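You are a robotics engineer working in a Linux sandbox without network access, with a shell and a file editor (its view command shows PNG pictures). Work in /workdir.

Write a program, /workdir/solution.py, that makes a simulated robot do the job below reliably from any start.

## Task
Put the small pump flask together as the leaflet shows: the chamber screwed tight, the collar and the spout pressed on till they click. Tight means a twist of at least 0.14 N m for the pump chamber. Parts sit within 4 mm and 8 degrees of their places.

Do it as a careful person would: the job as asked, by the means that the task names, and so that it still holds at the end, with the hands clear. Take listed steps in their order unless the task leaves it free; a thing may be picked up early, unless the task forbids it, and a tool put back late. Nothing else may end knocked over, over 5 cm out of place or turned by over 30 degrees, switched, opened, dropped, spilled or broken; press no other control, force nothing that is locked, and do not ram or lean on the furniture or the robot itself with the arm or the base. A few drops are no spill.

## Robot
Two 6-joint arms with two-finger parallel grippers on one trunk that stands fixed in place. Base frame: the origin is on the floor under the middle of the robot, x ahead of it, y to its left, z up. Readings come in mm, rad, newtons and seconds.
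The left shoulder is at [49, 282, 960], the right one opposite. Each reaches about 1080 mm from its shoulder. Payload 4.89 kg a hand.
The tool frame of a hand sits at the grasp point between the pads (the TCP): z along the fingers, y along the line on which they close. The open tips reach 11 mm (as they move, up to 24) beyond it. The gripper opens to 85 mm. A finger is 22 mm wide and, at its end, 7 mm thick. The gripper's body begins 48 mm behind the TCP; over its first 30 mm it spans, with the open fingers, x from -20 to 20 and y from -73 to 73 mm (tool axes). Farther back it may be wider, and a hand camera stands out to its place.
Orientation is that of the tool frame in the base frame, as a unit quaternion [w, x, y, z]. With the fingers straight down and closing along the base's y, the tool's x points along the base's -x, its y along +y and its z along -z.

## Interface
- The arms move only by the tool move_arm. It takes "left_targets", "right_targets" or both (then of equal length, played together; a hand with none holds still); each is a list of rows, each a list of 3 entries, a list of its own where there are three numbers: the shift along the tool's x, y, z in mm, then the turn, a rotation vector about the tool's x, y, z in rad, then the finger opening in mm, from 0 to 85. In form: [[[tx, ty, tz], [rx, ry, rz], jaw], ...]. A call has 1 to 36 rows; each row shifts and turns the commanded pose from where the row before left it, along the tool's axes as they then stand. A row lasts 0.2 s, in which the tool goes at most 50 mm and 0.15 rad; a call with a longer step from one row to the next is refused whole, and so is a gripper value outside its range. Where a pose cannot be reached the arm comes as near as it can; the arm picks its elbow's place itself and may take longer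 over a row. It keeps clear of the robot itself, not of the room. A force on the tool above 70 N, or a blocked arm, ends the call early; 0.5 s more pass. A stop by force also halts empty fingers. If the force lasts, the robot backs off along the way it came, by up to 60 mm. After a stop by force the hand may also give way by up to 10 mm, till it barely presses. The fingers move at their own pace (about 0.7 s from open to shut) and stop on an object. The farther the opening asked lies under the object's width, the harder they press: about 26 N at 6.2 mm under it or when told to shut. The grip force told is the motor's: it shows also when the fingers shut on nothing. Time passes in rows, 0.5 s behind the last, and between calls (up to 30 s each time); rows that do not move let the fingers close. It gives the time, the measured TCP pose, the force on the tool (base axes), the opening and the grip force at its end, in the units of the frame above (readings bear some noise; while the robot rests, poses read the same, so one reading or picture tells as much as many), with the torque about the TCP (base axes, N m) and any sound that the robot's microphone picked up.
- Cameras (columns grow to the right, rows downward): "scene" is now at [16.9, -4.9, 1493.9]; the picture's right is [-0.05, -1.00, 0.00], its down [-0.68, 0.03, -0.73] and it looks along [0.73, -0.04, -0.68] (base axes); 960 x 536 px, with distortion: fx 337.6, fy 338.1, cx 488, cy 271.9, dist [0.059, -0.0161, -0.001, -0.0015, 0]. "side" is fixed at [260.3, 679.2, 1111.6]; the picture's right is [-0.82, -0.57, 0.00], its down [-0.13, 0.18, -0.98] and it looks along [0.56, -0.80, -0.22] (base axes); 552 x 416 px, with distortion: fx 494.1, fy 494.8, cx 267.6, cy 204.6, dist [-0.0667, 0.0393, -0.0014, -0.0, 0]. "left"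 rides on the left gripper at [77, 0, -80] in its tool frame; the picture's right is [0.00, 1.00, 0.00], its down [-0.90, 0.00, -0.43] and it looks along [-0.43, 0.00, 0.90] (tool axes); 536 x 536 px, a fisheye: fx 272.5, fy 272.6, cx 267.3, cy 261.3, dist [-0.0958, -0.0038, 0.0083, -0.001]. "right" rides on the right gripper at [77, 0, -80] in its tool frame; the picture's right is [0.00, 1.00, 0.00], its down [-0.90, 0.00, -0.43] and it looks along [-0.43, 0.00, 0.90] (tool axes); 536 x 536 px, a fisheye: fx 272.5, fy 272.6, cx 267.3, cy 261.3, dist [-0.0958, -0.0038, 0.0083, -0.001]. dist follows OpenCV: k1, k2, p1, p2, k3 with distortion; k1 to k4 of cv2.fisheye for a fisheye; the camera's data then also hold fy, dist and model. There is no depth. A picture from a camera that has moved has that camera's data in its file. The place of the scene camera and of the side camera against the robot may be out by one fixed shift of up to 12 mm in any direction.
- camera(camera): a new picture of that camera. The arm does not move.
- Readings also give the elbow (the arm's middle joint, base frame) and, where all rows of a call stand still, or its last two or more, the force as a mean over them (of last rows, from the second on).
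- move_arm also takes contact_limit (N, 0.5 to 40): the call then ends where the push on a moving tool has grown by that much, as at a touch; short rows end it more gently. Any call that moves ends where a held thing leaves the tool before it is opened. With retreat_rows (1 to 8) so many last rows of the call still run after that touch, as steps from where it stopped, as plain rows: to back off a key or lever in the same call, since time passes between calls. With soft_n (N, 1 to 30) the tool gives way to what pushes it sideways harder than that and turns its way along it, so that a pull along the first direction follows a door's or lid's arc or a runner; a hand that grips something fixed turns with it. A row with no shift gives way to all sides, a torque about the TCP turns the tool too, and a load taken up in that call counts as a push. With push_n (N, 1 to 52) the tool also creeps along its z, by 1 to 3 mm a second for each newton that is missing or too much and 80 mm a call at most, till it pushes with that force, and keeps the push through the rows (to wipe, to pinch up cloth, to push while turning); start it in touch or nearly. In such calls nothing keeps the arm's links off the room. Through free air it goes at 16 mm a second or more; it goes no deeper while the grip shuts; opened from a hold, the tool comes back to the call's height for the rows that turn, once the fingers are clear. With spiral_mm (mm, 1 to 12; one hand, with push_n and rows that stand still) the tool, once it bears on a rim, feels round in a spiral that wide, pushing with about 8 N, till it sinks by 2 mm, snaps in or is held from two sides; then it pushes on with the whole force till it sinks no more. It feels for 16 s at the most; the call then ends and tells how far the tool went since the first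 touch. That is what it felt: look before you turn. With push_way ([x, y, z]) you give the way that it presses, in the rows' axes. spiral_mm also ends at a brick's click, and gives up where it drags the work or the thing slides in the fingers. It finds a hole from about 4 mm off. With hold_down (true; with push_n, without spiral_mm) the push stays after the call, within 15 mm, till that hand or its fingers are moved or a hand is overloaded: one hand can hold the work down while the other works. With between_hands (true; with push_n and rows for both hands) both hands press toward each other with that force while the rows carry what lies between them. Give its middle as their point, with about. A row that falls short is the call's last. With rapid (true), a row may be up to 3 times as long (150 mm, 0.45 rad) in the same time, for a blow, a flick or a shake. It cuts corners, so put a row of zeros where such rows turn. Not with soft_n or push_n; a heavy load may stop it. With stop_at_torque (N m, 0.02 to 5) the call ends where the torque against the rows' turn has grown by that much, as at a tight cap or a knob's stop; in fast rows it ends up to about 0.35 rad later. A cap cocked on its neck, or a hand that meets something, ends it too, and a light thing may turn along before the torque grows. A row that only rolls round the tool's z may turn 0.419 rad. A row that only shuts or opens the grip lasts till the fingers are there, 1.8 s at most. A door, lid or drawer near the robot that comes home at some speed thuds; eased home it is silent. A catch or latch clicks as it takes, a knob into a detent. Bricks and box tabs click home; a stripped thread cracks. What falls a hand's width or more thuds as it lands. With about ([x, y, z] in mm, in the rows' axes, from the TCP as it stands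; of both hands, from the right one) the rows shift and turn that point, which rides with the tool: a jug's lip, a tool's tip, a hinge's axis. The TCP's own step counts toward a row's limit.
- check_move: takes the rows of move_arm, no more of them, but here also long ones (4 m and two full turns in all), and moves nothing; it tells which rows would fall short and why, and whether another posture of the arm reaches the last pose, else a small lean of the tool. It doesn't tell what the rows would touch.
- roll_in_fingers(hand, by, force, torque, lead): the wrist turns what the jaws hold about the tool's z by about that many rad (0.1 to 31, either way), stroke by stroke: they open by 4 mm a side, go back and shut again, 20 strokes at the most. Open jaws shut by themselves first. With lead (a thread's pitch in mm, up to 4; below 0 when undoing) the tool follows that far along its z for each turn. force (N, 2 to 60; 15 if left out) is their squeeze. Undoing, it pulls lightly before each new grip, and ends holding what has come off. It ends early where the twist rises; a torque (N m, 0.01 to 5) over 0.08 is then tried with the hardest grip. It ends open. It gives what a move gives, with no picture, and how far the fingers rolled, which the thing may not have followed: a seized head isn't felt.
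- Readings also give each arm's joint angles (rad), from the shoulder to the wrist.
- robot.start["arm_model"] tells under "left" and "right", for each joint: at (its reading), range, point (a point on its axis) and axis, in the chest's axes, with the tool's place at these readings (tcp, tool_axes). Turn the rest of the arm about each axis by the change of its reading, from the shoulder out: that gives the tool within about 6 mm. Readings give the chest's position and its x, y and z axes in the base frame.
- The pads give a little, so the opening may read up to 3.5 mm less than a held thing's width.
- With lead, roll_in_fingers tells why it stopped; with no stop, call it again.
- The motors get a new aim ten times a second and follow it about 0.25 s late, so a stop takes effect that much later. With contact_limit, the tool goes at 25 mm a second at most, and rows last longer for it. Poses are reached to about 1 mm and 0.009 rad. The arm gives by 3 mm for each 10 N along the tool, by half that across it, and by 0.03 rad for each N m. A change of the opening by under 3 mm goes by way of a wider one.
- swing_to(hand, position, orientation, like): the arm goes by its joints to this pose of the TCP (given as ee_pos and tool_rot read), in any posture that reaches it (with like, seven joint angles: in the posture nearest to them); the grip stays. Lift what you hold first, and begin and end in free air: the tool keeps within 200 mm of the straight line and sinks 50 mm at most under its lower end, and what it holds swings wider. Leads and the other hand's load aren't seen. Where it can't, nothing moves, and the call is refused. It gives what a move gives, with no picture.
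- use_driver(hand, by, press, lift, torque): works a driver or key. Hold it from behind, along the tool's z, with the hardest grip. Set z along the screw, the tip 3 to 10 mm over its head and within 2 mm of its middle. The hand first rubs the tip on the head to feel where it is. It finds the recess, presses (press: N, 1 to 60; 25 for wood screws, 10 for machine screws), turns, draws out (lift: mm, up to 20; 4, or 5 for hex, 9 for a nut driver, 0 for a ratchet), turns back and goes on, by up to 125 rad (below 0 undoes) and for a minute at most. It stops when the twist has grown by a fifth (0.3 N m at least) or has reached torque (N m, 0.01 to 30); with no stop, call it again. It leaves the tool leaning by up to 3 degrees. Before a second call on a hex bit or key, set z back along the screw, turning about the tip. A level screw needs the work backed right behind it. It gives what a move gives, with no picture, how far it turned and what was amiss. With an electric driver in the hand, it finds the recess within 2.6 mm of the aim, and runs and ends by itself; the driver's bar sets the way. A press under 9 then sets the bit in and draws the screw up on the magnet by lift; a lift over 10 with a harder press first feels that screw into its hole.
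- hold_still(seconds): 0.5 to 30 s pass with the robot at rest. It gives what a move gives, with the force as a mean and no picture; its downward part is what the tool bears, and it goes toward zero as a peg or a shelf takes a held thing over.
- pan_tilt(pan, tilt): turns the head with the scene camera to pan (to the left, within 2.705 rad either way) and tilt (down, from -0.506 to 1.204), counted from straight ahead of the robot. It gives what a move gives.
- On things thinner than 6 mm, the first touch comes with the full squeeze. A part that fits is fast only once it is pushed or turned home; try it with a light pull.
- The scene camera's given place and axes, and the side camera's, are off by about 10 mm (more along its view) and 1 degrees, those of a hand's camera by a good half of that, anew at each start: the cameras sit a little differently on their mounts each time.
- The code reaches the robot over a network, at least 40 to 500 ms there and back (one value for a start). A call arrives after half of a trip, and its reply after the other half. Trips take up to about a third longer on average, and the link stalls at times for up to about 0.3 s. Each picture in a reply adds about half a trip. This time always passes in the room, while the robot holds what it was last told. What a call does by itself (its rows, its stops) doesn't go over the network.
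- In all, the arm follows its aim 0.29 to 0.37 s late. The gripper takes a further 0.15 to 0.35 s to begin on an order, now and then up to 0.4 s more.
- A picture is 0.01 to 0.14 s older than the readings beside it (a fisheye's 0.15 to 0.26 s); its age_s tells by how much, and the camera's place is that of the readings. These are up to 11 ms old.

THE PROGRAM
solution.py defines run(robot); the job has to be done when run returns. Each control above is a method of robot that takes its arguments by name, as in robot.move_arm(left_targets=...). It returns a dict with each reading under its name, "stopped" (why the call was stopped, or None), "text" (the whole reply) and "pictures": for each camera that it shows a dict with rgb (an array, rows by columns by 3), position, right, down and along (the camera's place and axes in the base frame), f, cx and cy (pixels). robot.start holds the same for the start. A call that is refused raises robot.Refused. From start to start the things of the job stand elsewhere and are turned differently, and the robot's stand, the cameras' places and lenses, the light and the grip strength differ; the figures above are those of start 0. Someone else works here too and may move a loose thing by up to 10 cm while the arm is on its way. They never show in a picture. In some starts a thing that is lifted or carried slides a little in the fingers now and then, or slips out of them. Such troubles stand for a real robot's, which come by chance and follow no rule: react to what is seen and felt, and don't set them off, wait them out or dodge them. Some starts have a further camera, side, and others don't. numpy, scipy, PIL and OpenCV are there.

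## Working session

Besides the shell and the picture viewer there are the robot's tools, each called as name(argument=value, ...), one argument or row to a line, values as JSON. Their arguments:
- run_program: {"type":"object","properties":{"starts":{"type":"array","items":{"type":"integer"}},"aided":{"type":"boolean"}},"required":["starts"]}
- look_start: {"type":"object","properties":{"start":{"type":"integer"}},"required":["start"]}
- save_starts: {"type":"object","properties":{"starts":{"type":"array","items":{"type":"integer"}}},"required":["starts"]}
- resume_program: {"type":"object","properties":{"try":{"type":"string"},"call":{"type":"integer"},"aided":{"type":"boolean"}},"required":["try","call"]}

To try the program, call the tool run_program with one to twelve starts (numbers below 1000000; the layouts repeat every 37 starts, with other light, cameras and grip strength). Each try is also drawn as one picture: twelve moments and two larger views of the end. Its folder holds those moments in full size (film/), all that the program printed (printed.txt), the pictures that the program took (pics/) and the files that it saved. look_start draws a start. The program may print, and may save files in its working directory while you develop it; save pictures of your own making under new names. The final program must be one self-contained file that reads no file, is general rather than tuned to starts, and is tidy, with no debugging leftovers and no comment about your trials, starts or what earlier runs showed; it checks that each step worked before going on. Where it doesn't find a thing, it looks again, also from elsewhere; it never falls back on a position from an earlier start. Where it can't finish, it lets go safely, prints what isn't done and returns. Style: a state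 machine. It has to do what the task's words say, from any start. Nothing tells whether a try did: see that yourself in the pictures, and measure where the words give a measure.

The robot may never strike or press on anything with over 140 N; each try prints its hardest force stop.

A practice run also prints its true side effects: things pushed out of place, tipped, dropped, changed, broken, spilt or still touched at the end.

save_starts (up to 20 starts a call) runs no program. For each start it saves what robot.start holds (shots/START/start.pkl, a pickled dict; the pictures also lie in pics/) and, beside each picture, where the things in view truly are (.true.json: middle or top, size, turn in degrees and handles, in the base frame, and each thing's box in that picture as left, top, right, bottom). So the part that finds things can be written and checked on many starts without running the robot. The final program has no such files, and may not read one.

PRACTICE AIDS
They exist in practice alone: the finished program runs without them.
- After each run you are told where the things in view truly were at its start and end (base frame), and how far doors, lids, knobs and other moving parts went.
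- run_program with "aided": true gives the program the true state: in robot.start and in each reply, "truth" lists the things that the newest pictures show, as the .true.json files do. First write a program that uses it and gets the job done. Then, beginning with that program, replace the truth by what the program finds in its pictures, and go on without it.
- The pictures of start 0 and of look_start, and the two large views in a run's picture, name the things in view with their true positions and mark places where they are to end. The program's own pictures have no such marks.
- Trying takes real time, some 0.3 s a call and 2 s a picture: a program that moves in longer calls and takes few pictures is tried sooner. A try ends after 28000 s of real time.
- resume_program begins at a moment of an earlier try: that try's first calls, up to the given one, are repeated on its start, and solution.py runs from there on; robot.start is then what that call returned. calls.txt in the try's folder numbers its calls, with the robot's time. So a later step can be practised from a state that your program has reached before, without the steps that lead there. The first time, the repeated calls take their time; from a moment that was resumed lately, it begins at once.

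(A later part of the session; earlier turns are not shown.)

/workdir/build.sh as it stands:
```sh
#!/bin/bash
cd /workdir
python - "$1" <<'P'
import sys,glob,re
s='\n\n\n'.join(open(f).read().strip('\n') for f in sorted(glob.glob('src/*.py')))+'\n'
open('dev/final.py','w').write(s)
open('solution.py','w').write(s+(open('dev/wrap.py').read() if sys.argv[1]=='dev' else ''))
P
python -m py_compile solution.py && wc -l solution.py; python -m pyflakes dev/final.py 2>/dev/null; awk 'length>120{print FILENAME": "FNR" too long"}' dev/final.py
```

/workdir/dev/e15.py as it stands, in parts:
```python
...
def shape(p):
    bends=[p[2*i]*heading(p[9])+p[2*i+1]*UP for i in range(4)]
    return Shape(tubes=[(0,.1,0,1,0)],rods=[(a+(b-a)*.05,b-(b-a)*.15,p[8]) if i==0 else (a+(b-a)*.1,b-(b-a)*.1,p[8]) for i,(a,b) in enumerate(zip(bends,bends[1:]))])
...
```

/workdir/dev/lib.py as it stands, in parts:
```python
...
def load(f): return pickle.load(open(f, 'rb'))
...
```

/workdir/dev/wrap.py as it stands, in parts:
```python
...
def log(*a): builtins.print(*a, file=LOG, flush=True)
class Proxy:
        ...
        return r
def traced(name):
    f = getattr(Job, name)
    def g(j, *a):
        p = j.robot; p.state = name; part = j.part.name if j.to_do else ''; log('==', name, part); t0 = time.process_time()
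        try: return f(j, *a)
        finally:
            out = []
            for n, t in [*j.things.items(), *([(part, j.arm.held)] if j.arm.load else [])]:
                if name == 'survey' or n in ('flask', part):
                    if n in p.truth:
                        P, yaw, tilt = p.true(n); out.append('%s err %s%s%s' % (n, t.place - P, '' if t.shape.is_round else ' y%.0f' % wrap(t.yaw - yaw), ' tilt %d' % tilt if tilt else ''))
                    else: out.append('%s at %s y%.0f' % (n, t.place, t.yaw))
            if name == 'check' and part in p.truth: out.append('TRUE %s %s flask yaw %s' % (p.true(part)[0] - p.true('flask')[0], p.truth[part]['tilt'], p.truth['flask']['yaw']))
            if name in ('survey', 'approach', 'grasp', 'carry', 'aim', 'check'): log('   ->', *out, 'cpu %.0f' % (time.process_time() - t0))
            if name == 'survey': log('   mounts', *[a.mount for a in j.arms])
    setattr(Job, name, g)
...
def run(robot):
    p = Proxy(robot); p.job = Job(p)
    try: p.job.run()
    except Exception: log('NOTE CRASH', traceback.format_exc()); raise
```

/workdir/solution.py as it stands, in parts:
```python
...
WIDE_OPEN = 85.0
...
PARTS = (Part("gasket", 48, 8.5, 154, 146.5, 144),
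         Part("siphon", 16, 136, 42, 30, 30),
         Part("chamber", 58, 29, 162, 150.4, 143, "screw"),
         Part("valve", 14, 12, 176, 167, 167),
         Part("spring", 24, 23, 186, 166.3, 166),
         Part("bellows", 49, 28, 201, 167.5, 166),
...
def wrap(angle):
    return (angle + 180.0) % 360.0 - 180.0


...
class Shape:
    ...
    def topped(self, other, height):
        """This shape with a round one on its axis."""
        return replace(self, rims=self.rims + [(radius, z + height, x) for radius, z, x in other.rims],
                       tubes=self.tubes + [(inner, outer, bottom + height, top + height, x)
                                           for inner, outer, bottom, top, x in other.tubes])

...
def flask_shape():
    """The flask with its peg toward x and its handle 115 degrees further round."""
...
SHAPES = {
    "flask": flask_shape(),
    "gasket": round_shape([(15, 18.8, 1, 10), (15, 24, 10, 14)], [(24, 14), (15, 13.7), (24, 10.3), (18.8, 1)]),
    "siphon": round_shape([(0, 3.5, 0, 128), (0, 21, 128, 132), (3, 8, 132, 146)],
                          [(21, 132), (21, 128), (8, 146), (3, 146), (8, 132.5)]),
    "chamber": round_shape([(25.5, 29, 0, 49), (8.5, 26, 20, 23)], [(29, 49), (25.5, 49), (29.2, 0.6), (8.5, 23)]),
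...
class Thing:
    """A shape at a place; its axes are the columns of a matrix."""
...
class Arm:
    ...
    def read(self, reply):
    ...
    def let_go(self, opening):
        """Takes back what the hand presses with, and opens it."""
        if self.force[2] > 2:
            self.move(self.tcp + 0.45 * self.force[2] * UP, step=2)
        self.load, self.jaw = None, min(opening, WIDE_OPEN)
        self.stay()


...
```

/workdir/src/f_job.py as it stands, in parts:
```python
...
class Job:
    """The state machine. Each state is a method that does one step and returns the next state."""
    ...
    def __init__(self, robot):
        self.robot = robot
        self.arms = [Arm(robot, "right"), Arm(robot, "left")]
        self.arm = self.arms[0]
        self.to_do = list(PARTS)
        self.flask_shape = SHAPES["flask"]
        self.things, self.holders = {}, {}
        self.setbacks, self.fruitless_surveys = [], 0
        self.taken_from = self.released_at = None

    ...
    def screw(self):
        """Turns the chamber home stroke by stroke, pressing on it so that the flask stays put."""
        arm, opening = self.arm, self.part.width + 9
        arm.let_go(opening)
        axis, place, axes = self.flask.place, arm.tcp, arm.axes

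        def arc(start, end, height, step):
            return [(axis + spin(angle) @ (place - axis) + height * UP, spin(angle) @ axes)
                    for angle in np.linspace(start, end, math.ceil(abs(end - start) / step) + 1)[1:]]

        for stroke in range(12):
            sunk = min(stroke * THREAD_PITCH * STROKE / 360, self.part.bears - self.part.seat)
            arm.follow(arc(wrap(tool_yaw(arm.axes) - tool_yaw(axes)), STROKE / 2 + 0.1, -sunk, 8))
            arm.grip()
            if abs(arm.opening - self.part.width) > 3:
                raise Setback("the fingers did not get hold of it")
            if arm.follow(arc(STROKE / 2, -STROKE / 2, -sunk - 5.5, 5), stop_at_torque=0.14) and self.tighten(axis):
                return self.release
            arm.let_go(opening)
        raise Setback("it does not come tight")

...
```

```bash
cd /workdir && cut -c1-210 runs/015_start7/log.txt | sed -n '191,330p'
```

```text
  #120 pic 035_chamber_aim
     seek flask 0.55 [902.4  11.9 740. ] y169
  #121 [334] l 5r contact [896.0, 14.7, 953.9] y-26 p20 F [-0.1 -0.1 -0.3] Tz 0.0 w 58.1  
   -> flask err [ 0.1 -0.3  0. ] y-1 chamber err [ 0.7 -0.2  0.8] cpu 0
== insert chamber
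  #122 [338] l 21r contact [897.1, 14.2, 938.3] y-26 p20 F [ 0.7 -0.9  0.5] Tz -0.03 w 58.1 the force on the tool changed by as much 
== screw chamber
  #123 [340] l 3r  [896.0, 14.3, 938.3] y-26 p20 F [ 0.6 -0.3  0.2] Tz 0.0 w 66.7  
  #124 [343] l 8r  [896.5, 7.4, 938.4] y34 p20 F [ 0.2 -0.3  0.2] Tz 0.01 w 66.7  
  #125 [345] l 3r  [896.3, 7.4, 938.8] y34 p20 F [-0.8  1.2  0.1] Tz 0.03 w 56.6  
  #126 [351] l 24r stop_at [902.5, 19.5, 937.7] y-86 p21 F [ 1.6 -0.2  5.5] Tz 0.05 w 56.6  
  #127 [352] l 2r  [902.7, 19.5, 937.7] y-86 p21 F [ 0.8 -0.8  2.7] Tz 0.06 w 56.6  
  #128 [354] l 3r  [902.7, 18.8, 935.4] y-86 p20 F [ 0.3 -0.3  0.7] Tz -0.03 w 67.2  
  #129 [358] l 15r  [896.3, 7.4, 936.9] y34 p20 F [-0.4 -0.2  0.1] Tz 0.02 w 67.2  
  #130 [360] l 3r  [896.1, 7.6, 936.8] y34 p20 F [-0.1  0.5  1.1] Tz 0.01 w 58.0  
  #131 [366] l 24r stop_at [903.3, 20.0, 936.5] y-86 p20 F [4.3 3.1 5.7] Tz 0.07 w 58.0  
  #132 [367] l 2r  [903.9, 20.0, 936.4] y-86 p20 F [0.9 3.1 5.4] Tz 0.05 w 58.0  
  #133 [370] l 3r  [904.4, 20.1, 936.3] y-86 p20 F [ 0.4  0.3 -0.1] Tz -0.05 w 66.6  
NOTE [370] MOVED flask [901.0, -5.0, 817.0] -104.0 -> [894.0, -1.0, 819.0] -85.0 3
NOTE [370] MOVED gasket [905.0, 12.0, 891.0] -102.0 -> [894.0, 13.0, 894.0] -83.0 3
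NOTE [370] MOVED siphon [905.0, 12.0, 843.0] -112.0 -> [893.0, 16.0, 846.0] -92.0 3
  #134 [374] l 16r  [894.9, 7.0, 934.0] y34 p21 F [-0.2  2.   0.8] Tz -0.04 w 67.2  
  #135 [376] l 3r  [894.8, 7.4, 934.9] y34 p20 F [-1.8  2.8  3.5] Tz 0.07 w 59.1  
NOTE [376] MOVED siphon [895.0, 14.0, 847.0] -92.0 -> [906.0, 14.0, 845.0] -116.0 2
  #136 [382] l 24r stop_at [902.6, 18.6, 932.2] y-86 p21 F [ 2.2 -0.1  5.5] Tz 0.0 w 57.4  
  #137 [383] l 2r  [902.2, 18.2, 932.1] y-86 p21 F [2.9 0.7 2.6] Tz 0.04 w 57.4  
  #138 [385] l 3r  [901.8, 18.2, 930.9] y-86 p20 F [ 2.1  0.2 -0.1] Tz 0.03 w 66.8  
NOTE [385] MOVED flask [903.0, -2.0, 818.0] -108.0 -> [899.0, 8.0, 821.0] -79.0 7
NOTE [385] MOVED gasket [908.0, 14.0, 892.0] -106.0 -> [897.0, 16.0, 897.0] -76.0 7
NOTE [385] MOVED siphon [908.0, 15.0, 844.0] -116.0 -> [896.0, 22.0, 849.0] -86.0 7
  #139 [389] l 15r  [897.4, 8.2, 935.8] y34 p20 F [0.1 2.  0.5] Tz -0.05 w 66.8  
  #140 [391] l 3r  [897.5, 9.4, 936.6] y34 p20 F [-0.7  2.6  2.1] Tz 0.01 w 60.2  
  #141 [397] l 24r stop_at [901.6, 17.4, 932.6] y-86 p21 F [1.5 2.3 6.6] Tz -0.04 w 57.6  
  #142 [398] l 2r  [901.8, 17.0, 932.7] y-86 p21 F [1.1 2.1 2.5] Tz 0.02 w 57.6  
NOTE [398] MOVED flask [904.0, 7.0, 821.0] -91.0 -> [907.0, 16.0, 817.0] -92.0 0
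NOTE [398] MOVED gasket [903.0, 16.0, 896.0] -89.0 -> [907.0, 34.0, 891.0] -90.0 0
NOTE [398] MOVED siphon [904.0, 22.0, 848.0] -99.0 -> [907.0, 34.0, 843.0] -99.0 0
  #143 [400] l 3r  [901.9, 16.7, 931.7] y-86 p21 F [1.4 0.6 0.5] Tz -0.03 w 66.9  
NOTE [400] MOVED flask [907.0, 16.0, 817.0] -92.0 -> [903.0, 12.0, 821.0] -77.0 8
NOTE [400] MOVED gasket [907.0, 34.0, 891.0] -90.0 -> [901.0, 19.0, 897.0] -75.0 8
NOTE [400] MOVED siphon [907.0, 34.0, 843.0] -99.0 -> [900.0, 25.0, 849.0] -84.0 8
  #144 [404] l 16r  [896.0, 7.4, 932.8] y34 p20 F [-0.1  0.6  1. ] Tz -0.01 w 66.9  
  #145 [407] l 3r  [895.4, 7.1, 933.9] y34 p21 F [-0.6  2.   2.4] Tz -0.02 w 60.0  
NOTE [407] MOVED flask [905.0, 11.0, 821.0] -76.0 -> [904.0, -8.0, 823.0] -153.0 9
NOTE [407] MOVED gasket [904.0, 18.0, 897.0] -75.0 -> [910.0, 4.0, 898.0] -151.0 9
NOTE [407] MOVED siphon [902.0, 24.0, 850.0] -84.0 -> [916.0, 1.0, 850.0] -161.0 9
  #146 [416] l 24r stop_at [904.3, 18.0, 933.5] y-86 p21 F [ 4.4 -1.1  8.2] Tz 0.03 w 60.0  
  #147 [417] l 2r  [905.0, 17.8, 933.4] y-86 p21 F [ 3.3 -1.1  0.8] Tz 0.03 w 60.0  
  #148 [419] l 3r  [905.4, 17.6, 933.2] y-86 p21 F [ 1.4 -0.4 -0.2] Tz 0.02 w 66.8  
NOTE [419] MOVED flask [908.0, -10.0, 821.0] -149.0 -> [915.0, -1.0, 820.0] -134.0 3
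NOTE [419] MOVED gasket [915.0, -1.0, 896.0] -147.0 -> [930.0, 14.0, 893.0] -132.0 3
NOTE [419] MOVED siphon [920.0, -1.0, 848.0] -157.0 -> [928.0, 12.0, 845.0] -142.0 3
  #149 [423] l 15r  [894.1, 7.4, 933.2] y34 p19 F [-1.  -2.2  1.4] Tz -0.12 w 67.2  
NOTE [423] MOVED flask [915.0, -1.0, 820.0] -134.0 -> [916.0, 6.0, 824.0] -141.0 6
NOTE [423] MOVED gasket [930.0, 14.0, 893.0] -132.0 -> [938.0, 21.0, 896.0] -139.0 6
NOTE [423] MOVED siphon [928.0, 12.0, 845.0] -142.0 -> [933.0, 19.0, 848.0] -149.0 6
  #150 [426] l 3r  [894.1, 8.8, 932.2] y34 p20 F [-1.3 -1.8  1.3] Tz 0.01 w 0.0  
NOTE chamber: the fingers did not get hold of it
== recover chamber
NOTE [426] MOVED flask [916.0, 6.0, 824.0] -141.0 -> [923.0, -6.0, 828.0] -139.0 12
NOTE [426] MOVED gasket [938.0, 21.0, 896.0] -139.0 -> [950.0, 0.0, 899.0] -137.0 12
NOTE [426] MOVED siphon [933.0, 19.0, 848.0] -149.0 -> [941.0, 4.0, 852.0] -147.0 12
  #151 [428] l 3r  [894.2, 8.5, 932.3] y34 p20 F [-1.6 -0.3  0.1] Tz 0.0 w 67.4  
NOTE [428] MOVED flask [923.0, -6.0, 828.0] -139.0 -> [908.0, -1.0, 817.0] -138.0 0
NOTE [428] MOVED gasket [950.0, 0.0, 899.0] -137.0 -> [922.0, 11.0, 891.0] -136.0 0
NOTE [428] MOVED siphon [941.0, 4.0, 852.0] -147.0 -> [921.0, 11.0, 843.0] -146.0 0
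  #152 [432] l 15r contact [894.2, 9.7, 975.9] y34 p20 F [-0.7  0.5 -0.3] Tz -0.01 w 67.6  
== survey chamber
  #153 [436] l 17r  [598.4, 328.0, 1057.9] y0 p10 F [-0.3  0.3 -0.4] Tz -0.01 w 67.6  
  #154 [439] r 8r  [740.4, -236.1, 1050.4] y-0 p0 F [0.4 0.7 0.3] Tz 0.0 w 84.9  
  #155 pic 036_chamber_survey
  #156 [442] r 11r  [809.1, -166.6, 975.4] y-60 p5 F [ 0.5 -0.1  0.1] Tz 0.0 w 84.9  
  #157 pic 037_chamber_survey
  #158 [446] r 14r  [800.2, -145.5, 977.0] y20 p20 F [-0.1  0.6  0.1] Tz 0.01 w 84.9  
  #159 pic 038_chamber_survey
  #160 [450] r 13r  [809.3, -105.6, 974.9] y90 p5 F [-0.1  0.1 -0.1] Tz 0.0 w 84.9  
  #161 pic 039_chamber_survey
  #162 [454] r 14r  [600.4, -330.6, 1060.5] y0 p10 F [-0.2 -0.3  0.1] Tz -0.01 w 84.9  
  #163 [457] l 8r  [742.4, 235.8, 1052.7] y-0 p0 F [ 0.1 -0.1  0.1] Tz 0.01 w 85.3  
  #164 pic 040_chamber_survey
  #165 [460] l 11r  [807.8, 168.5, 973.9] y60 p5 F [ 0.1 -0.1 -0. ] Tz -0.01 w 85.3  
  #166 pic 041_chamber_survey
  #167 [464] l 14r  [801.2, 145.9, 976.1] y-20 p20 F [ 0.1 -0.4 -0.5] Tz 0.02 w 85.3  
  #168 pic 042_chamber_survey
  #169 [468] l 13r  [809.0, 105.3, 975.6] y-90 p5 F [-0.1  0.1 -0. ] Tz 0.02 w 85.3  
  #170 pic 043_chamber_survey
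     seek flask 0.34 [922.1  11.  740. ] y131
     seek plunger 0.73 [ 768.6 -209.6  740. ] y0
     seek valve 0.54 [712.7 250.9 747. ] y0
     seek bellows 0.46 [ 846.8 -148.8  740. ] y0
     seek chamber 0.22 [ 916.9 -198.1  740. ] y0
     seek collar 0.45 [ 938.  -197.2  740. ] y0
     seek spout 0.35 [786.1 -31.7 740. ] y102
     seek spring 0.27 [ 728.3 -109.   740. ] y-0
   -> flask err [ 0.3 -0.4  0. ] y-1 plunger err [-0.4 -0.6 -0. ] valve err [0.7 0.9 0. ] bellows err [-0.2  0.2  0. ] collar err [ 0.  -0.2 -0. ] spout err [-0.2  0.4 -0. ] y-0 spring err [-0.7  0.   0. ] cpu 
   mounts [ 0.6 -3.5 -4.4  0.3  0.1  0.2] [-0.8  2.   6.3 -0.1  0.3 -0.2]
NOTE chamber: the chamber is nowhere to be seen
== recover chamber
  #171 [500] l 3r  [809.0, 105.3, 975.7] y-90 p5 F [ 0.1  0.1 -0.1] Tz -0.01 w 85.3  
  #172 [504] l 15r contact [809.1, 104.8, 1021.7] y-90 p5 F [-0.6 -0.2  0.2] Tz 0.05 w 85.3  
== survey chamber
  #173 [507] l 14r  [599.5, 333.1, 1056.6] y-0 p10 F [-0.6  0.7 -0.3] Tz 0.03 w 85.3  
  #174 [511] r 13r  [759.8, -59.8, 1022.1] y20 p0 F [ 0.1  0.5 -0.1] Tz -0.02 w 84.9  
  #175 pic 044_chamber_survey
  #176 [514] r 10r  [850.9, -230.0, 986.4] y70 p10 F [ 0.3 -0.4  0.2] Tz 0.03 w 84.9  
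  #177 pic 045_chamber_survey
  #178 [519] r 16r  [730.3, -171.1, 975.6] y-30 p0 F [ 0.   0.1 -0.1] Tz -0.02 w 84.9  
  #179 pic 046_chamber_survey
  #180 [522] r 12r  [779.4, -260.4, 978.0] y40 p10 F [-0.1 -0.1 -0.3] Tz 0.01 w 84.9  
  #181 pic 047_chamber_survey
  #182 [525] r 9r  [598.8, -327.6, 1057.0] y0 p10 F [-0.8 -0.3 -0. ] Tz -0.01 w 84.9  
  #183 [529] l 13r  [763.2, 56.2, 1020.4] y-20 p0 F [ 0.3 -0.4  0.1] Tz -0.02 w 85.3  
  #184 pic 048_chamber_survey
  #185 [532] l 10r  [848.3, 230.3, 992.2] y-70 p10 F [ 0.2  0.  -0.3] Tz 0.01 w 85.3  
  #186 pic 049_chamber_survey
  #187 [537] l 16r  [729.7, 170.5, 976.2] y30 p0 F [-0.1 -0.3  0.1] Tz -0.02 w 85.3  
  #188 pic 050_chamber_survey
  #189 [541] l 13r  [780.0, 259.1, 976.8] y-40 p10 F [ 0.3 -0.1  0. ] Tz 0.03 w 85.3  
  #190 pic 051_chamber_survey
     seek flask 0.34 [922.1  10.8 740. ] y132
     seek plunger 0.69 [ 768.5 -209.6  740. ] y0
     seek valve 0.54 [712.4 250.8 747. ] y0
     seek bellows 0.43 [ 846.8 -148.8  740. ] y0
     seek chamber 0.13 [996.4 193.6 740. ] y0
     seek collar 0.46 [ 938.3 -197.2  740. ] y0
     seek spout 0.33 [786.1 -31.9 740. ] y103
     seek spring 0.31 [ 727.9 -109.8  740. ] y-0
   -> flask err [ 0.4 -0.6  0. ] y-0 plunger err [-0.5 -0.6  0. ] valve err [ 0.4  0.8 -0. ] bellows err [-0.2  0.2  0. ] collar err [ 0.3 -0.2 -0. ] spout err [-0.2  0.1  0. ] y1 spring err [-1.1 -0.8  0. ] cp
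   mounts [ 0.6 -3.5 -4.4  0.3  0.1  0.2] [-0.8  2.   6.3 -0.1  0.3 -0.2]
NOTE chamber: the chamber is nowhere to be seen
== recover chamber
  #191 [572] l 3r  [780.0, 259.0, 976.8] y-40 p10 F [ 0.2 -0.1  0.3] Tz -0.03 w 85.3  
  #192 [576] l 15r contact [778.9, 260.4, 1021.4] y-40 p10 F [ 0.2 -0.3  0.1] Tz 0.02 w 85.3  
== survey chamber
  #193 [579] l 9r  [600.5, 329.7, 1061.1] y0 p10 F [-0.8  0.  -0.3] Tz -0.03 w 85.3  
  #194 [582] r 8r  [739.6, -233.6, 1049.0] y-0 p0 F [0.1 0.4 0.6] Tz 0.0 w 84.9  
  #195 pic 052_chamber_survey
  #196 [585] r 11r  [810.5, -173.6, 977.8] y-60 p5 F [ 0.4 -0.3  0.1] Tz 0.01 w 84.9  
  #197 pic 053_chamber_survey
  #198 [589] r 14r  [801.8, -144.3, 977.2] y20 p20 F [-0.1  0.2  0. ] Tz 0.02 w 84.9  
```

```bash
cd /workdir && grep -n "def screw" -A48 dev/aided13.py; grep -n "chamber" -A60 runs/013_start7/log.txt | sed -n '1,110p' | cut -c1-200
```

```text
108:def screw(b, h):
109-    C = b.axis()
110-    b.grip(h, 66); turn(b, h, C, 55, 7)
111-    for s in range(12):
112-        b.grip(h, 50); b.by(h, -UP * 4, step=4)
113-        turn(b, h, C, -110, 14 if s < 6 else 22, dz=-0.92, stop_at_torque=0.2)
114-        if b.last['stopped']:
115-            for k in range(6):
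116-                turn(b, h, C, -4, 1); b.take(b.robot.hold_still(seconds=0.5)); T = twist(b, h, C); print('   twist', T)
117-                if T > 0.3: break
118-            b.grip(h, 68); break
119-        b.jaw[h] = 66; b.by(h, UP * 4, rest=2)
120-        turn(b, h, C, 110, 14)
121-    b.by(h, UP * 50, rest=1); b.snap(h, 'chamber_done'); b.tell('chamber', 'flask')
122-
123-import builtins
124-LOG = open('log.txt', 'w')
125-def print(*a): builtins.print(*a, file=LOG, flush=True)
126-def note(*a): print('NOTE', *a); builtins.print(*a)
127-def hull(w):
128-    t = tip(w); P = []
129-    for s in (-1, 1):
130-        for x in (-1, 0, 1):
131-            P += [(11 * x, s * (w / 2 + 8), t), (11 * x, s * (w / 2 + 13), t - 30), (14 * x, s * (w / 2 + 30), t - 50), (20 * x, s * max(55, w / 2 + 31), -48), (20 * x, s * max(55, w / 2 + 31), -80)]
132-    for a in np.arange(12) * math.pi / 6:
133-        c, s = math.cos(a), math.sin(a)
134-        P += [(45 * c, 45 * s, -80), (48 * c, 48 * s, -130), (55 * c, 55 * s, -180), (77 + 22 * c, 25 * s, -75 + 10 * c)]
135-    return np.array(P)
136-def clearance(b, n, p, R, w):
137-    P = p + R.apply(hull(w)); d = [P[P[:, 2] > p[2] + 5][:, 2].min() - 740]
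138-    obs = [(t['centre'][:2], max(t['size'][:2]) * (0.7 if 'holder' in t['name'] else 0.5), t['foot_top_z'][1]) for k, t in b.all.items() if not k.endswith(n) and 'leaflet' not in k and not k.endswith('pump flask') and not (n in k and 'holder' in k)]
139-    A = b.axis()[:2]; a = math.radians(b.truth['flask']['yaw']); u = np.array([math.cos(a), math.sin(a)])
140-    obs += [(A, 56, 880), (A + 70 * u, 14, 875), (A + 84 * u, 12, 875)]
141-    for c, r, top in obs: d.append(np.hypot(np.maximum(np.linalg.norm(P[:, :2] - c, axis=1) - r, 0), np.maximum(P[:, 2] - top, 0)).min())
142-    return min(d)
143-def reach(b, h, poses):
144-    rows = []; p0, R0 = b.cp[h], b.cR[h]
145-    for p, R in poses:
146-        rows.append([R0.inv().apply(p - p0).tolist(), (R0.inv() * R).as_rotvec().tolist(), float(b.jaw[h])]); p0, R0 = p, R
147-    r = b.robot.check_move(**{h + '_targets': rows}); ok = not any('short' in k for k in r)
148-    if not ok: print('   check', r['text'][:150])
149-    return ok
150-def take(s, r):
151-    s.r.update(r); s.last = r
152-    if not hasattr(s, 'all'): s.all = {}; s.busy = None
153-    for x in r.get('truth') or []:
154-        k = x['name']; o = s.all.get(k)
155-        if o and not (s.busy and k.endswith(s.busy)) and (np.linalg.norm(np.subtract(o['centre'], x['centre'])) > 4 or abs(o['tilt'] - x['tilt']) > 5):
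156-            note('[%.0f] MOVED' % s.r['clock'], k, o['centre'], o['yaw'], '->', x['centre'], x['yaw'], x['tilt'], 'busy', s.busy)
--
232:def screw2(b, h):
233-    C = b.axis(); b.sync(h); y0 = b.truth['flask']['yaw']
234-    b.grip(h, 66); turn(b, h, C, 50, 7); T = 0
235-    for s in range(13):
236-        b.grip(h, 0); push = 4 if s < 7 else 16; b.by(h, -UP * push, step=4)
237-        turn(b, h, C, -100, 13 if s < 7 else 22, dz=-0.83, stop_at_torque=0.2)
238-        if b.last['stopped']:
239-            for k in range(8):
240-                turn(b, h, C, -4, 1); b.take(b.robot.hold_still(seconds=0.5)); T = twist(b, h, C); print('   twist', T, b.last[h + '_mean force'])
241-                if T > 0.28: break
242-            b.grip(h, 68); break
243-        b.by(h, UP * push, step=4); b.grip(h, 66)
244-        turn(b, h, C, 100, 13)
245-    b.by(h, UP * 60, rest=1); b.snap(h, 'chamber_done'); b.tell('chamber', 'flask'); note('strokes', s, 'twist %.2f' % T, 'flask turned', b.truth['flask']['yaw'] - y0)
246-VIEWS = {'left': [((740, 250, 1050), 0, 0), ((810, 170, 960), 60, 5), ((800, 150, 960), -20, 20), ((810, 110, 960), -90, 5)],
247-         'right': [((740, -220, 1050), 0, 0), ((810, -170, 960), -60, 5), ((800, -140, 960), 20, 20), ((810, -100, 960), 90, 5)]}
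248-def park(b, h):
249-    b.go(h, [*b.cp[h][:2], max(1040, b.cp[h][2])]); b.go(h, [600, 330 if h == 'left' else -330, 1060], ori(0, 10))
250-def run(robot):
251-    b = Bot(robot); park(b, 'right'); cur = None
252-    for n in PARTS:
253-        h = PARTS[n][0]
254-        if h != cur:
255-            if cur: park(b, cur)
256-            if n != 'spout':
257-                for p, yaw, pitch in VIEWS[h]:
258-                    b.go(h, np.add(p, [0, 0, 40 * (h == 'right' and p[2] < 1000)]), ori(yaw, pitch), jaw=85); b.snap(h, 'survey')
259-            cur = h
260-        for attempt in range(3):
261-            try:
262-                h, off = pick2(b, n); place2(b, n, h, off); break
263-            except Lost:
264-                b.take(robot.hold_still(seconds=2)); print(b.last['text'][:100], b.last.get('heard')); b.snap(h, n + '_lost'); b.tell(n)
265-                b.sync(h); b.go(h, [*b.cp[h][:2], 1030], jaw=85); b.snap(h, n + '_lost2'); b.snap('scene', n + '_lost3'); t = b.truth[n]; note('lies', t['centre'], t['tilt'], t['yaw'], t['foot_top_z'])
266-                if t['tilt'] > 10: return
267-        t = b.truth[n]; A = b.axis()
268-        if abs(t['foot_top_z'][0] - (SEATS[n][1] if n != 'chamber' else 883)) > 2.5: note('BAD', n, t['centre'], t['tilt'], t['foot_top_z'], A)
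269-    park(b, cur); note('end', b.r['clock'])
86:   plan chamber clear 14.5 dyaw 45
87-[121.9] left go [ 894.3   17.5 1010. ] -> [893.9, 16.5, 1009.5] F [0.4, -0.2, -0.2] T [-0.01, 0.0, 0.02] w 85.1 g 0.0  
88-[123.8] left go [ 896.73  134.68 1010.  ] -> [896.3, 135.8, 1008.6] F [0.2, 1.0, -0.6] T [0.01, -0.01, 0.01] w 73.9 g 0.0  
89:NOTE [126] MOVED pump chamber [899.0, 130.0, 764.0] -84.0 -> [831.0, 161.0, 764.0] -83.0 0 busy None
90-[126.1] left go [896.73 134.68 842.29] -> [895.6, 134.0, 841.9] F [-0.05, -0.46, -0.46] T [0.02, 0.01, 0.0] w 73.9 g 0.0  
91:   plan chamber clear 17.3 dyaw 30
92-[128.6] left go [ 896.73  134.68 1010.  ] -> [896.0, 132.0, 1005.8] F [0.7, -0.7, -0.8] T [0.04, 0.02, 0.02] w 73.9 g 0.0  
93-[131.5] left go [ 825.9   159.97 1010.  ] -> [825.5, 159.5, 1010.0] F [0.1, -0.3, 0.3] T [-0.02, 0.01, 0.0] w 73.9 g 0.0  
94-[133.8] left go [825.9  159.97 842.29] -> [824.2, 158.0, 842.8] F [0.29, -0.34, -0.29] T [-0.01, -0.01, 0.01] w 73.9 g 0.1  
95-[135.2] left go [825.9  159.97 817.29] -> [824.7, 159.0, 818.5] F [-1.4, 0.1, 0.6] T [-0.01, -0.01, -0.02] w 73.9 g 0.1  
96-[137.7] left go [825.9  159.97 787.29] -> [825.5, 160.1, 787.3] F [-0.2, 0.1, 0.2] T [0.0, 0.03, -0.01] w 73.9 g 0.0  
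97-[140.6] left grip 0 -> [825.7, 160.1, 787.5] F [0.04, 0.13, 0.11] T [0.03, -0.02, 0.01] w 57.5 g 26.4  
98:   TRUE chamber [832.0, 161.0, 764.0] yaw -83.0 tilt 0 [740.0, 789.0] {}
99-[142.8] left go [825.9  159.97 802.29] -> [825.8, 161.2, 802.0] F [-0.3, 0.1, -0.4] T [-0.02, -0.01, 0.01] w 57.5 g 26.4  
100-[144.7] left go [825.9  159.97 847.29] -> [825.3, 159.2, 847.2] F [-1.0, -0.8, -0.3] T [0.02, -0.06, 0.05] w 57.5 g 26.4  
101-[146.6] left go [ 825.9   159.97 1029.  ] -> [827.6, 157.1, 1026.7] F [0.1, 0.3, -1.3] T [-0.03, -0.01, -0.02] w 57.5 g 26.4  
102-[148.5] left go [ 898.42   15.29 1029.  ] -> [897.7, 14.0, 1026.5] F [-0.3, -0.3, -0.7] T [0.01, 0.01, 0.03] w 57.5 g 26.5  
103-[150.1] left go [ 898.42   15.29 1008.51] -> [897.4, 14.0, 1008.6] F [-0.01, 0.28, -0.63] T [-0.01, -0.02, -0.02] w 57.5 g 26.2  
104:   TRUE chamber [903.0, 11.0, 986.0] yaw -123.0 tilt 0 [961.0, 1010.0] {}
105-   TRUE flask [901.0, -6.0, 817.0] yaw -99.0 tilt 0 [740.0, 894.0] {}
106-[152.0] left go [898.42  15.29 975.51] -> [897.8, 16.0, 976.1] F [1.2, 0.3, 0.0] T [-0.01, -0.04, 0.01] w 57.5 g 26.6  
107-[154.1] left go [898.42  15.29 968.51] -> [897.7, 15.0, 970.3] F [-0.07, -0.13, -0.3] T [-0.02, -0.01, 0.01] w 57.5 g 26.0  
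108:   TRUE chamber [903.0, 12.0, 947.0] yaw -123.0 tilt 0 [923.0, 972.0] {}
109-   TRUE flask [901.0, -6.0, 817.0] yaw -99.0 tilt 0 [740.0, 894.0] {}
110-[157.2] left go [898.42  15.29 959.51] -> [896.7, 14.7, 960.2] F [0.7, 0.9, -1.4] T [0.04, -0.03, 0.0] w 57.5 g 26.2  
111-[161.0] left go [898.42  15.29 929.51] -> [898.2, 15.9, 942.6] F [-0.1, 0.9, -0.3] T [-0.04, 0.01, -0.02] w 57.5 g 26.3 stopped in row 15 (left hand): the force on the tool changed by as much as  
112-   foot at 895.0867817791797 seat 890
113:   TRUE chamber [904.0, 13.0, 920.0] yaw -123.0 tilt 0 [895.0, 944.0] {}
114-   TRUE flask [901.0, -6.0, 817.0] yaw -99.0 tilt 0 [740.0, 894.0] {}
115-[179.3] left spiral -> [897.7, 16.1, 938.0] F [-1.19, -0.11, 6.46] T [-0.16, 0.06, -0.06] w 57.3 g 26.3  {'the left tool went since the first touch': [0.2, 0.7, 0.3]}
116-   foot at 890.5153189435229 clock: 179.3
117-left_ee_pos: [897.7, 16.1, 938.0]
118-left_tool_rot: [0.171, 0.221, 0.959, -0.041]
119-left_ft_force: [-2.1, -3.6, 5.8]
120-left_mean force: [-1.19, -0.11, 6.46]
121-left_torque: [-0.16, 0.06, -0.06]
122-lef
123:   TRUE chamber [903.0, 13.0, 915.0] yaw -124.0 tilt 0 [890.0, 940.0] {}
124-   TRUE flask [900.0, -5.0, 817.0] yaw -99.0 tilt 0 [740.0, 895.0] {}
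125-[182.0] left grip 66 -> [898.0, 15.7, 937.8] F [-0.51, -0.14, 0.04] T [-0.01, 0.02, -0.03] w 66.4 g 0.0  
126-[184.3] left turn 50 -> [897.6, 14.2, 934.5] F [-0.2, 0.2, 0.0] T [-0.02, -0.01, 0.01] w 66.4 g 0.0  
127-[186.3] left grip 0 -> [897.5, 12.9, 935.5] F [0.89, -1.99, 2.59] T [0.08, 0.13, 0.01] w 56.9 g 26.1  
128-[187.4] left go [897.39  11.11 934.  ] -> [897.3, 12.6, 935.4] F [1.6, -2.1, 9.7] T [0.04, -0.05, -0.03] w 56.9 g 27.0  
129-[190.9] left turn -100 -> [900.7, 20.7, 934.6] F [-3.7, -3.0, 11.5] T [-0.08, 0.0, 0.01] w 56.9 g 26.7  
130-[192.0] left go [901.72  19.07 937.17] -> [900.7, 21.0, 934.6] F [-3.0, -3.4, 4.9] T [-0.15, -0.01, -0.02] w 56.9 g 26.6  
131-[194.3] left grip 66 -> [900.6, 21.0, 934.6] F [-0.15, -0.32, 0.1] T [-0.04, -0.01, -0.01] w 66.2 g 0.1  
132-[197.8] left turn 100 -> [898.7, 14.9, 934.0] F [0.6, -0.5, 0.6] T [0.01, 0.01, -0.01] w 66.2 g 0.0  
133-[199.6] left grip 0 -> [898.7, 14.8, 933.7] F [0.08, -0.21, 1.68] T [0.03, -0.02, 0.02] w 58.1 g 26.6  
134-[200.7] left go [897.39  11.11 933.17] -> [898.7, 14.8, 933.6] F [0.7, -0.1, 7.8] T [0.04, 0.11, 0.01] w 58.1 g 26.5  
135-[204.3] left turn -100 -> [900.8, 18.6, 933.1] F [-5.3, -3.7, 10.2] T [-0.19, 0.21, 0.01] w 58.1 g 26.5  
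136-[205.4] left go [901.72  19.07 936.34] -> [901.5, 19.1, 933.4] F [-3.3, -3.1, 5.1] T [-0.22, 0.22, -0.06] w 58.1 g 26.4  
137-[207.5] left grip 66 -> [901.9, 19.2, 933.0] F [-0.21, -0.42, 0.09] T [0.02, -0.04, 0.0] w 65.8 g 0.1  
138-[211.0] left turn 100 -> [899.0, 13.5, 931.9] F [0.0, -0.4, -0.3] T [0.02, -0.03, 0.0] w 65.8 g 0.1  
139-[213.1] left grip 0 -> [898.6, 13.8, 932.4] F [-0.45, 1.78, 1.3] T [0.05, 0.01, 0.03] w 57.6 g 26.5  
140-[214.1] left go [897.39  11.11 932.34] -> [898.9, 13.8, 932.4] F [-3.1, 4.0, 9.7] T [0.06, 0.1, -0.04] w 57.6 g 26.7  
141:NOTE [218] MOVED neck gasket [900.0, 15.0, 891.0] -110.0 -> [901.0, 19.0, 891.0] -113.0 1 busy chamber
142-[217.7] left turn -100 -> [901.5, 20.6, 931.8] F [-6.4, 0.6, 10.1] T [0.06, 0.31, 0.04] w 57.6 g 26.6  
143-[218.8] left go [901.72  19.07 935.51] -> [901.8, 20.8, 931.9] F [-3.2, -0.8, 3.6] T [-0.01, 0.24, 0.0] w 57.6 g 26.4  
144-[221.2] left grip 66 -> [902.3, 20.2, 931.7] F [-0.31, 0.36, 0.09] T [-0.01, 0.01, 0.02] w 66.3 g 0.1  
145-[224.7] left turn 100 -> [898.6, 13.8, 931.9] F [0.6, 0.0, -0.4] T [-0.01, 0.01, 0.01] w 66.3 g 0.0  
146-[226.5] left grip 0 -> [897.8, 14.1, 933.2] F [-0.81, 1.65, 1.49] T [0.06, -0.02, 0.02] w 58.2 g 26.8  
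147-[227.6] left go [897.39  11.11 931.51] -> [898.3, 14.7, 932.7] F [-3.1, 3.0, 11.1] T [0.02, 0.14, 0.0] w 58.2 g 26.3  
148:NOTE [231] MOVED neck gasket [901.0, 17.0, 892.0] -113.0 -> [905.0, 19.0, 891.0] -118.0 0 busy chamber
149:NOTE [231] MOVED short siphon [901.0, 18.0, 844.0] -122.0 -> [905.0, 19.0, 843.0] -127.0 0 busy chamber
150-[231.1] left turn -100 -> [903.5, 22.4, 931.6] F [-1.0, 3.1, 8.3] T [0.04, 0.23, 0.06] w 57.7 g 26.4  
151-[232.3] left go [901.72  19.07 934.68] -> [903.8, 22.0, 931.7] F [-0.1, 3.9, 2.1] T [0.05, 0.05, -0.02] w 57.7 g 26.5  
152-[234.5] left grip 66 -> [904.3, 21.1, 931.0] F [-0.31, 1.16, 1.04] T [0.02, -0.02, 0.02] w 65.4 g 0.0  
153-[238.0] left turn 100 -> [899.9, 13.7, 930.0] F [-0.4, -0.4, -0.4] T [-0.02, 0.0, -0.01] w 65.4 g 0.0  
154-[240.1] left grip 0 -> [899.2, 14.8, 931.4] F [-0.75, 1.99, 1.07] T [0.2, 0.01, 0.03] w 58.0 g 26.9  
155-[241.2] left go [897.39  11.11 930.68] -> [899.4, 15.0, 931.4] F [-3.7, 3.5, 6.6] T [0.2, 0.1, 0.0] w 58.0 g 26.9  
156-[244.6] left turn -100 -> [904.0, 23.9, 930.7] F [-0.2, 4.1, 7.4] T [0.12, -0.06, -0.02] w 58.0 g 26.4  
157-[245.7] left go [901.72  19.07 933.85] -> [904.5, 23.3, 930.7] F [0.3, 2.7, 2.2] T [0.11, -0.11, 0.03] w 58.0 g 26.5  
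158-[247.6] left grip 66 -> [904.1, 21.2, 929.9] F [-0.24, 0.37, 0.23] T [-0.01, 0.02, -0.01] w 65.6 g 0.1  
159-[251.1] left turn 100 -> [899.3, 14.3, 930.8] F [-0.5, 0.8, 0.9] T [-0.04, 0.03, -0.01] w 65.6 g 0.0  
160-[253.1] left grip 0 -> [898.9, 14.5, 931.1] F [-0.7, 1.59, 1.39] T [0.04, -0.05, 0.02] w 57.7 g 26.4  
161-[254.2] left go [897.39  11.11 929.85] -> [899.1, 14.4, 931.2] F [-3.4, 3.7, 9.2] T [0.12, 0.09, -0.01] w 57.7 g 26.5  
162-[257.7] left turn -100 -> [904.5, 23.4, 931.0] F [-0.2, 5.1, 8.3] T [0.1, 0.06, 0.01] w 57.7 g 26.6  
163-[258.8] left go [901.72  19.07 933.02] -> [904.7, 23.3, 931.0] F [-0.1, 2.4, 2.3] T [0.07, 0.01, -0.02] w 57.7 g 26.9  
164-[260.6] left grip 66 -> [904.2, 21.9, 929.5] F [-0.21, 0.75, 0.8] T [0.03, -0.01, 0.03] w 66.7 g 0.0  
165-[264.1] left turn 100 -> [899.4, 14.5, 928.6] F [-0.1, -0.3, -0.4] T [0.02, 0.0, -0.02] w 66.7 g 0.1  
166-[266.6] left grip 0 -> [899.3, 14.9, 928.9] F [-0.83, 0.93, 0.06] T [-0.02, 0.01, 0.01] w 58.2 g 26.6  
167-[267.7] left go [897.39  11.11 929.02] -> [899.2, 14.8, 928.8] F [-1.3, 3.0, 6.5] T [0.01, 0.11, 0.0] w 58.2 g 26.9  
168-[271.2] left turn -100 -> [905.1, 23.7, 928.7] F [-0.3, 5.3, 6.5] T [0.05, -0.14, 0.05] w 58.2 g 26.8  
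169-[272.2] left go [901.72  19.07 932.19] -> [904.7, 22.8, 929.0] F [0.0, 2.6, 1.1] T [0.1, -0.14, 0.06] w 58.2 g 26.9  
170-[273.9] left grip 66 -> [904.4, 21.7, 927.8] F [0.26, 0.54, 0.02] T [0.02, 0.05, -0.03] w 65.9 g 0.1  
171-[277.4] left turn 100 -> [900.4, 13.7, 927.9] F [0.7, -0.5, -0.2] T [0.02, 0.01, 0.0] w 65.9 g 0.0  
172-[279.3] left grip 0 -> [900.1, 14.0, 928.6] F [-0.41, 1.3, 0.15] T [-0.01, -0.02, 0.01] w 57.3 g 26.6  
173-[280.9] left go [897.39  11.11 916.19] -> [899.4, 14.9, 927.8] F [-2.2, 2.6, 25.0] T [0.23, -0.02, 0.02] w 57.3 g 26.6  
174-[286.4] left turn -100 -> [904.1, 25.2, 925.1] F [-0.1, 6.2, 20.2] T [-0.16, 0.12, 0.07] w 57.3 g 26.8  
175-[289.0] left go [901.72  19.07 931.36] -> [904.0, 23.8, 929.0] F [0.0, 0.2, -0.8] T [0.08, 0.0, -0.02] w 57.3 g 26.7  
176:NOTE [292] MOVED neck gasket [906.0, 17.0, 894.0] -117.0 -> [904.0, 19.0, 891.0] -117.0 0 busy chamber
177-[291.8] left grip 66 -> [904.2, 23.6, 928.9] F [-0.13, 0.02, -1.14] T [0.03, -0.02, -0.01] w 66.6 g 0.1  
178-[295.3] left turn 100 -> [900.0, 14.4, 927.3] F [1.0, -0.5, 0.3] T [0.0, 0.01, 0.0] w 66.6 g 0.1  
179-[297.8] left grip 0 -> [899.3, 15.8, 928.2] F [-1.13, 1.79, 1.08] T [0.23, -0.03, 0.01] w 57.9 g 27.2  
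180-[299.4] left go [897.39  11.11 915.36] -> [899.2, 15.6, 927.3] F [-5.3, 6.5, 23.1] T [0.35, 0.05, -0.01] w 57.9 g 27.0  
181-[304.9] left turn -100 -> [903.0, 22.5, 922.8] F [-2.1, 1.4, 17.6] T [-0.14, 0.06, 0.13] w 57.9 g 27.1  
182:NOTE [307] MOVED small pump flask [898.0, 1.0, 817.0] -111.0 -> [898.0, 2.0, 823.0] -111.0 0 busy chamber
183:NOTE [307] MOVED neck gasket [904.0, 18.0, 891.0] -117.0 -> [905.0, 19.0, 897.0] -117.0 0 busy chamber
184:NOTE [307] MOVED short siphon [904.0, 19.0, 843.0] -127.0 -> [905.0, 19.0, 849.0] -127.0 0 busy chamber
185-[307.4] left go [901.72  19.07 930.53] -> [903.6, 23.5, 928.7] F [-0.3, 0.0, -0.9] T [0.06, -0.02, 0.0] w 57.9 g 26.4  
186:NOTE [310] MOVED small pump flask [898.0, 2.0, 823.0] -111.0 -> [896.0, 3.0, 817.0] -111.0 0 busy chamber
187:NOTE [310] MOVED neck gasket [905.0, 19.0, 897.0] -117.0 -> [903.0, 21.0, 891.0] -117.0 0 busy chamber
188:NOTE [310] MOVED short siphon [905.0, 19.0, 849.0] -127.0 -> [902.0, 21.0, 843.0] -127.0 0 busy chamber
189-[310.2] left grip 66 -> [903.4, 23.3, 928.9] F [-0.18, -0.1, -1.13] T [0.0, -0.02, 0.01] w 65.9 g 0.1  
190-[313.7] left turn 100 -> [898.8, 15.3, 928.4] F [0.4, -0.5, -0.9] T [0.03, 0.02, -0.03] w 65.9 g 0.0  
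191-[315.8] left grip 0 -> [899.0, 15.5, 929.8] F [-1.15, 1.67, 1.37] T [0.07, 0.12, -0.03] w 57.5 g 26.4  
192-[317.4] left go [897.39  11.11 914.53] -> [898.4, 16.5, 929.0] F [-6.4, 7.4, 25.9] T [0.35, 0.0, 0.1] w 57.5 g 26.7  
193-[319.1] left turn -100 -> [897.7, 17.5, 928.2] F [-3.0, 0.7, 2.3] T [-0.06, 0.09, -0.05] w 57.1 g 26.9 stopped in row 3 (left hand): the torque grew by the amount asked; the comm 
194-[320.2] left turn -4 -> [899.9, 18.9, 928.0] F [0.5, 1.8, 1.1] T [0.03, -0.1, 0.07] w 57.1 g 26.8  
195-   twist 0.024349231993083788 [1.53, 2.3, 0.57]
```

View /workdir/runs/015_start7/film.png

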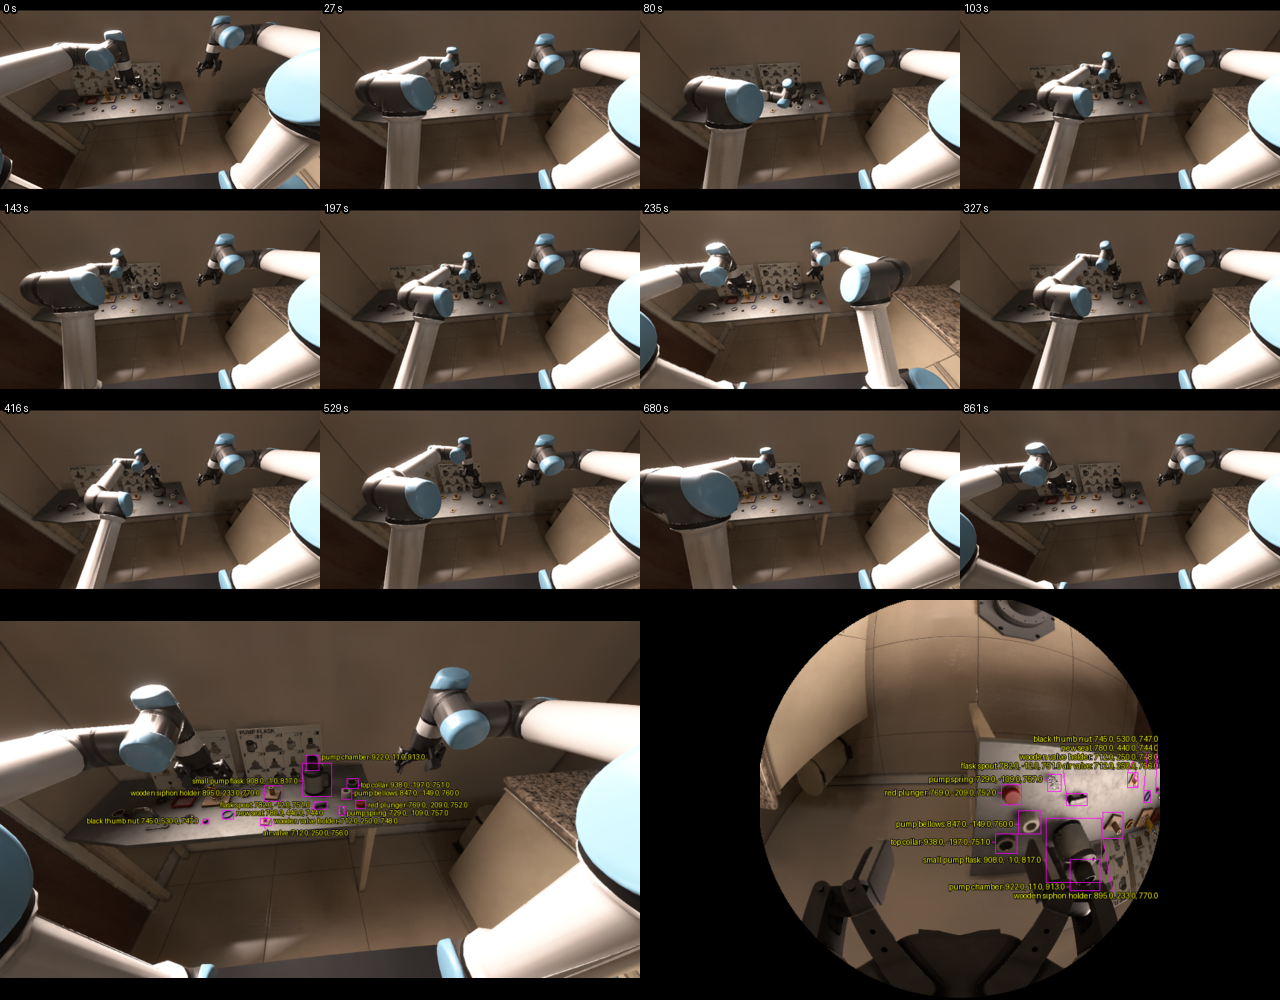

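```bash
cd /workdir && head -5 runs/015_start7/calls.txt && sed -n 120,126p runs/015_start7/calls.txt | cut -c1-200 && python - <<'E'
s=open('dev/wrap.py').read()
s=s.replace("""        p = j.robot; p.state = name; part = j.part.name if j.to_do else ''; log('==', name, part); t0 = time.process_time()
""","""        p = j.robot; p.state = name; part = j.part.name if j.to_do else ''; log('==', name, part, '@%d' % p.calls); t0 = time.process_time()
        SNAPS[p.calls, name] = snap(j); pickle.dump(SNAPS, open('snaps.pickle', 'wb'))
""")
s=s.replace("def traced(name):","""SNAPS = {}
def enc(v):
    if isinstance(v, Thing): return ('T', [n for n in SHAPES if SHAPES[n].tubes[0] == v.shape.tubes[0]][0], v.place, v.axes)
    if isinstance(v, dict): return {k: enc(x) for k, x in v.items()}
    return v
def dec(v):
    if isinstance(v, tuple) and v and isinstance(v[0], str) and v[0] == 'T': return Thing(SHAPES[v[1]], v[2], v[3])
    if isinstance(v, dict): return {k: dec(x) for k, x in v.items()}
    return v
def snap(j):
    d = {k: enc(v) for k, v in j.__dict__.items() if k not in ('robot', 'arms', 'arm', 'to_do', 'flask_shape')}
    return pickle.dumps(dict(d=d, arms=[{k: enc(v) for k, v in a.__dict__.items() if k != 'robot'} for a in j.arms], arm=j.arms.index(j.arm), left=len(j.to_do), truth=j.robot.truth, calls=j.robot.calls))
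def unsnap(j, b):
    s = pickle.loads(b); j.__dict__.update(dec(s['d'])); j.arm = j.arms[s['arm']]; j.to_do = list(PARTS[len(PARTS) - s['left']:]); j.robot.truth = s['truth']; j.robot.calls = s['calls']
    for a, d in zip(j.arms, s['arms']): a.__dict__.update(dec(d))
    for part in PARTS[:len(PARTS) - s['left']]: j.flask_shape = j.flask_shape.topped(SHAPES[part.name], part.seat)
    if 'flask' in j.things: j.things['flask'].shape = j.flask_shape
def traced(name):""")
s=s.replace("""    p = Proxy(robot); p.job = Job(p)
""","""    p = Proxy(robot)
    if 'RESUME' in globals():
        p.start = dict(p.start); [p.start.setdefault(f'{h}_{k}', v) for h in ('left', 'right') for k, v in dict(tool_rot=[0, 0, 1, 0], ee_pos=[0, 0, 0], ft_force=[0, 0, 0], torque=[0, 0, 0], gripper_width=85).items()]
    p.job = j = Job(p)
    if 'RESUME' in globals():
        unsnap(j, RESUME[1]); j.survey = lambda: (j.__dict__.pop('survey'), getattr(j, RESUME[0]))[1]
        if 'STOP_AT' in globals(): setattr(j, STOP_AT, lambda: None)
""")
open('dev/wrap.py','w').write(s)
E
cat > res.sh <<'E'
#!/bin/bash
# res.sh RUN CALL STATE [STOP_AT]
cd /workdir; ./build.sh dev
python - "$@" <<'P'
import sys,pickle
run,call,state=sys.argv[1:4]
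b=pickle.load(open(f'runs/{run}/snaps.pickle','rb'))[int(call),state]
open('solution.py','a').write(f'\nRESUME = {(state,b)!r}\n'+(f'STOP_AT = {sys.argv[4]!r}\n' if len(sys.argv)>4 else ''))
P
E
chmod +x res.sh
python - <<'E'
s=open('/workdir/src/f_job.py').read()
s=s.replace('''        arm, opening = self.arm, self.part.width + 9
        arm.let_go(opening)
''','''        arm = self.arm
        arm.let_go(WIDE_OPEN)
''').replace('''            arm.let_go(opening)
''','''            arm.let_go(WIDE_OPEN)
''')
open('/workdir/src/f_job.py','w').write(s)
E
./build.sh dev
```

```text
1 2.7 s move_arm
2 5.2 s move_arm
3 5.5 s camera
4 8.7 s move_arm
5 9.0 s camera
120 331.9 s camera
121 334.2 s move_arm
122 338.2 s move_arm
123 340.1 s move_arm
124 342.6 s move_arm
125 345.1 s move_arm
126 350.8 s move_arm
1208 solution.py
```

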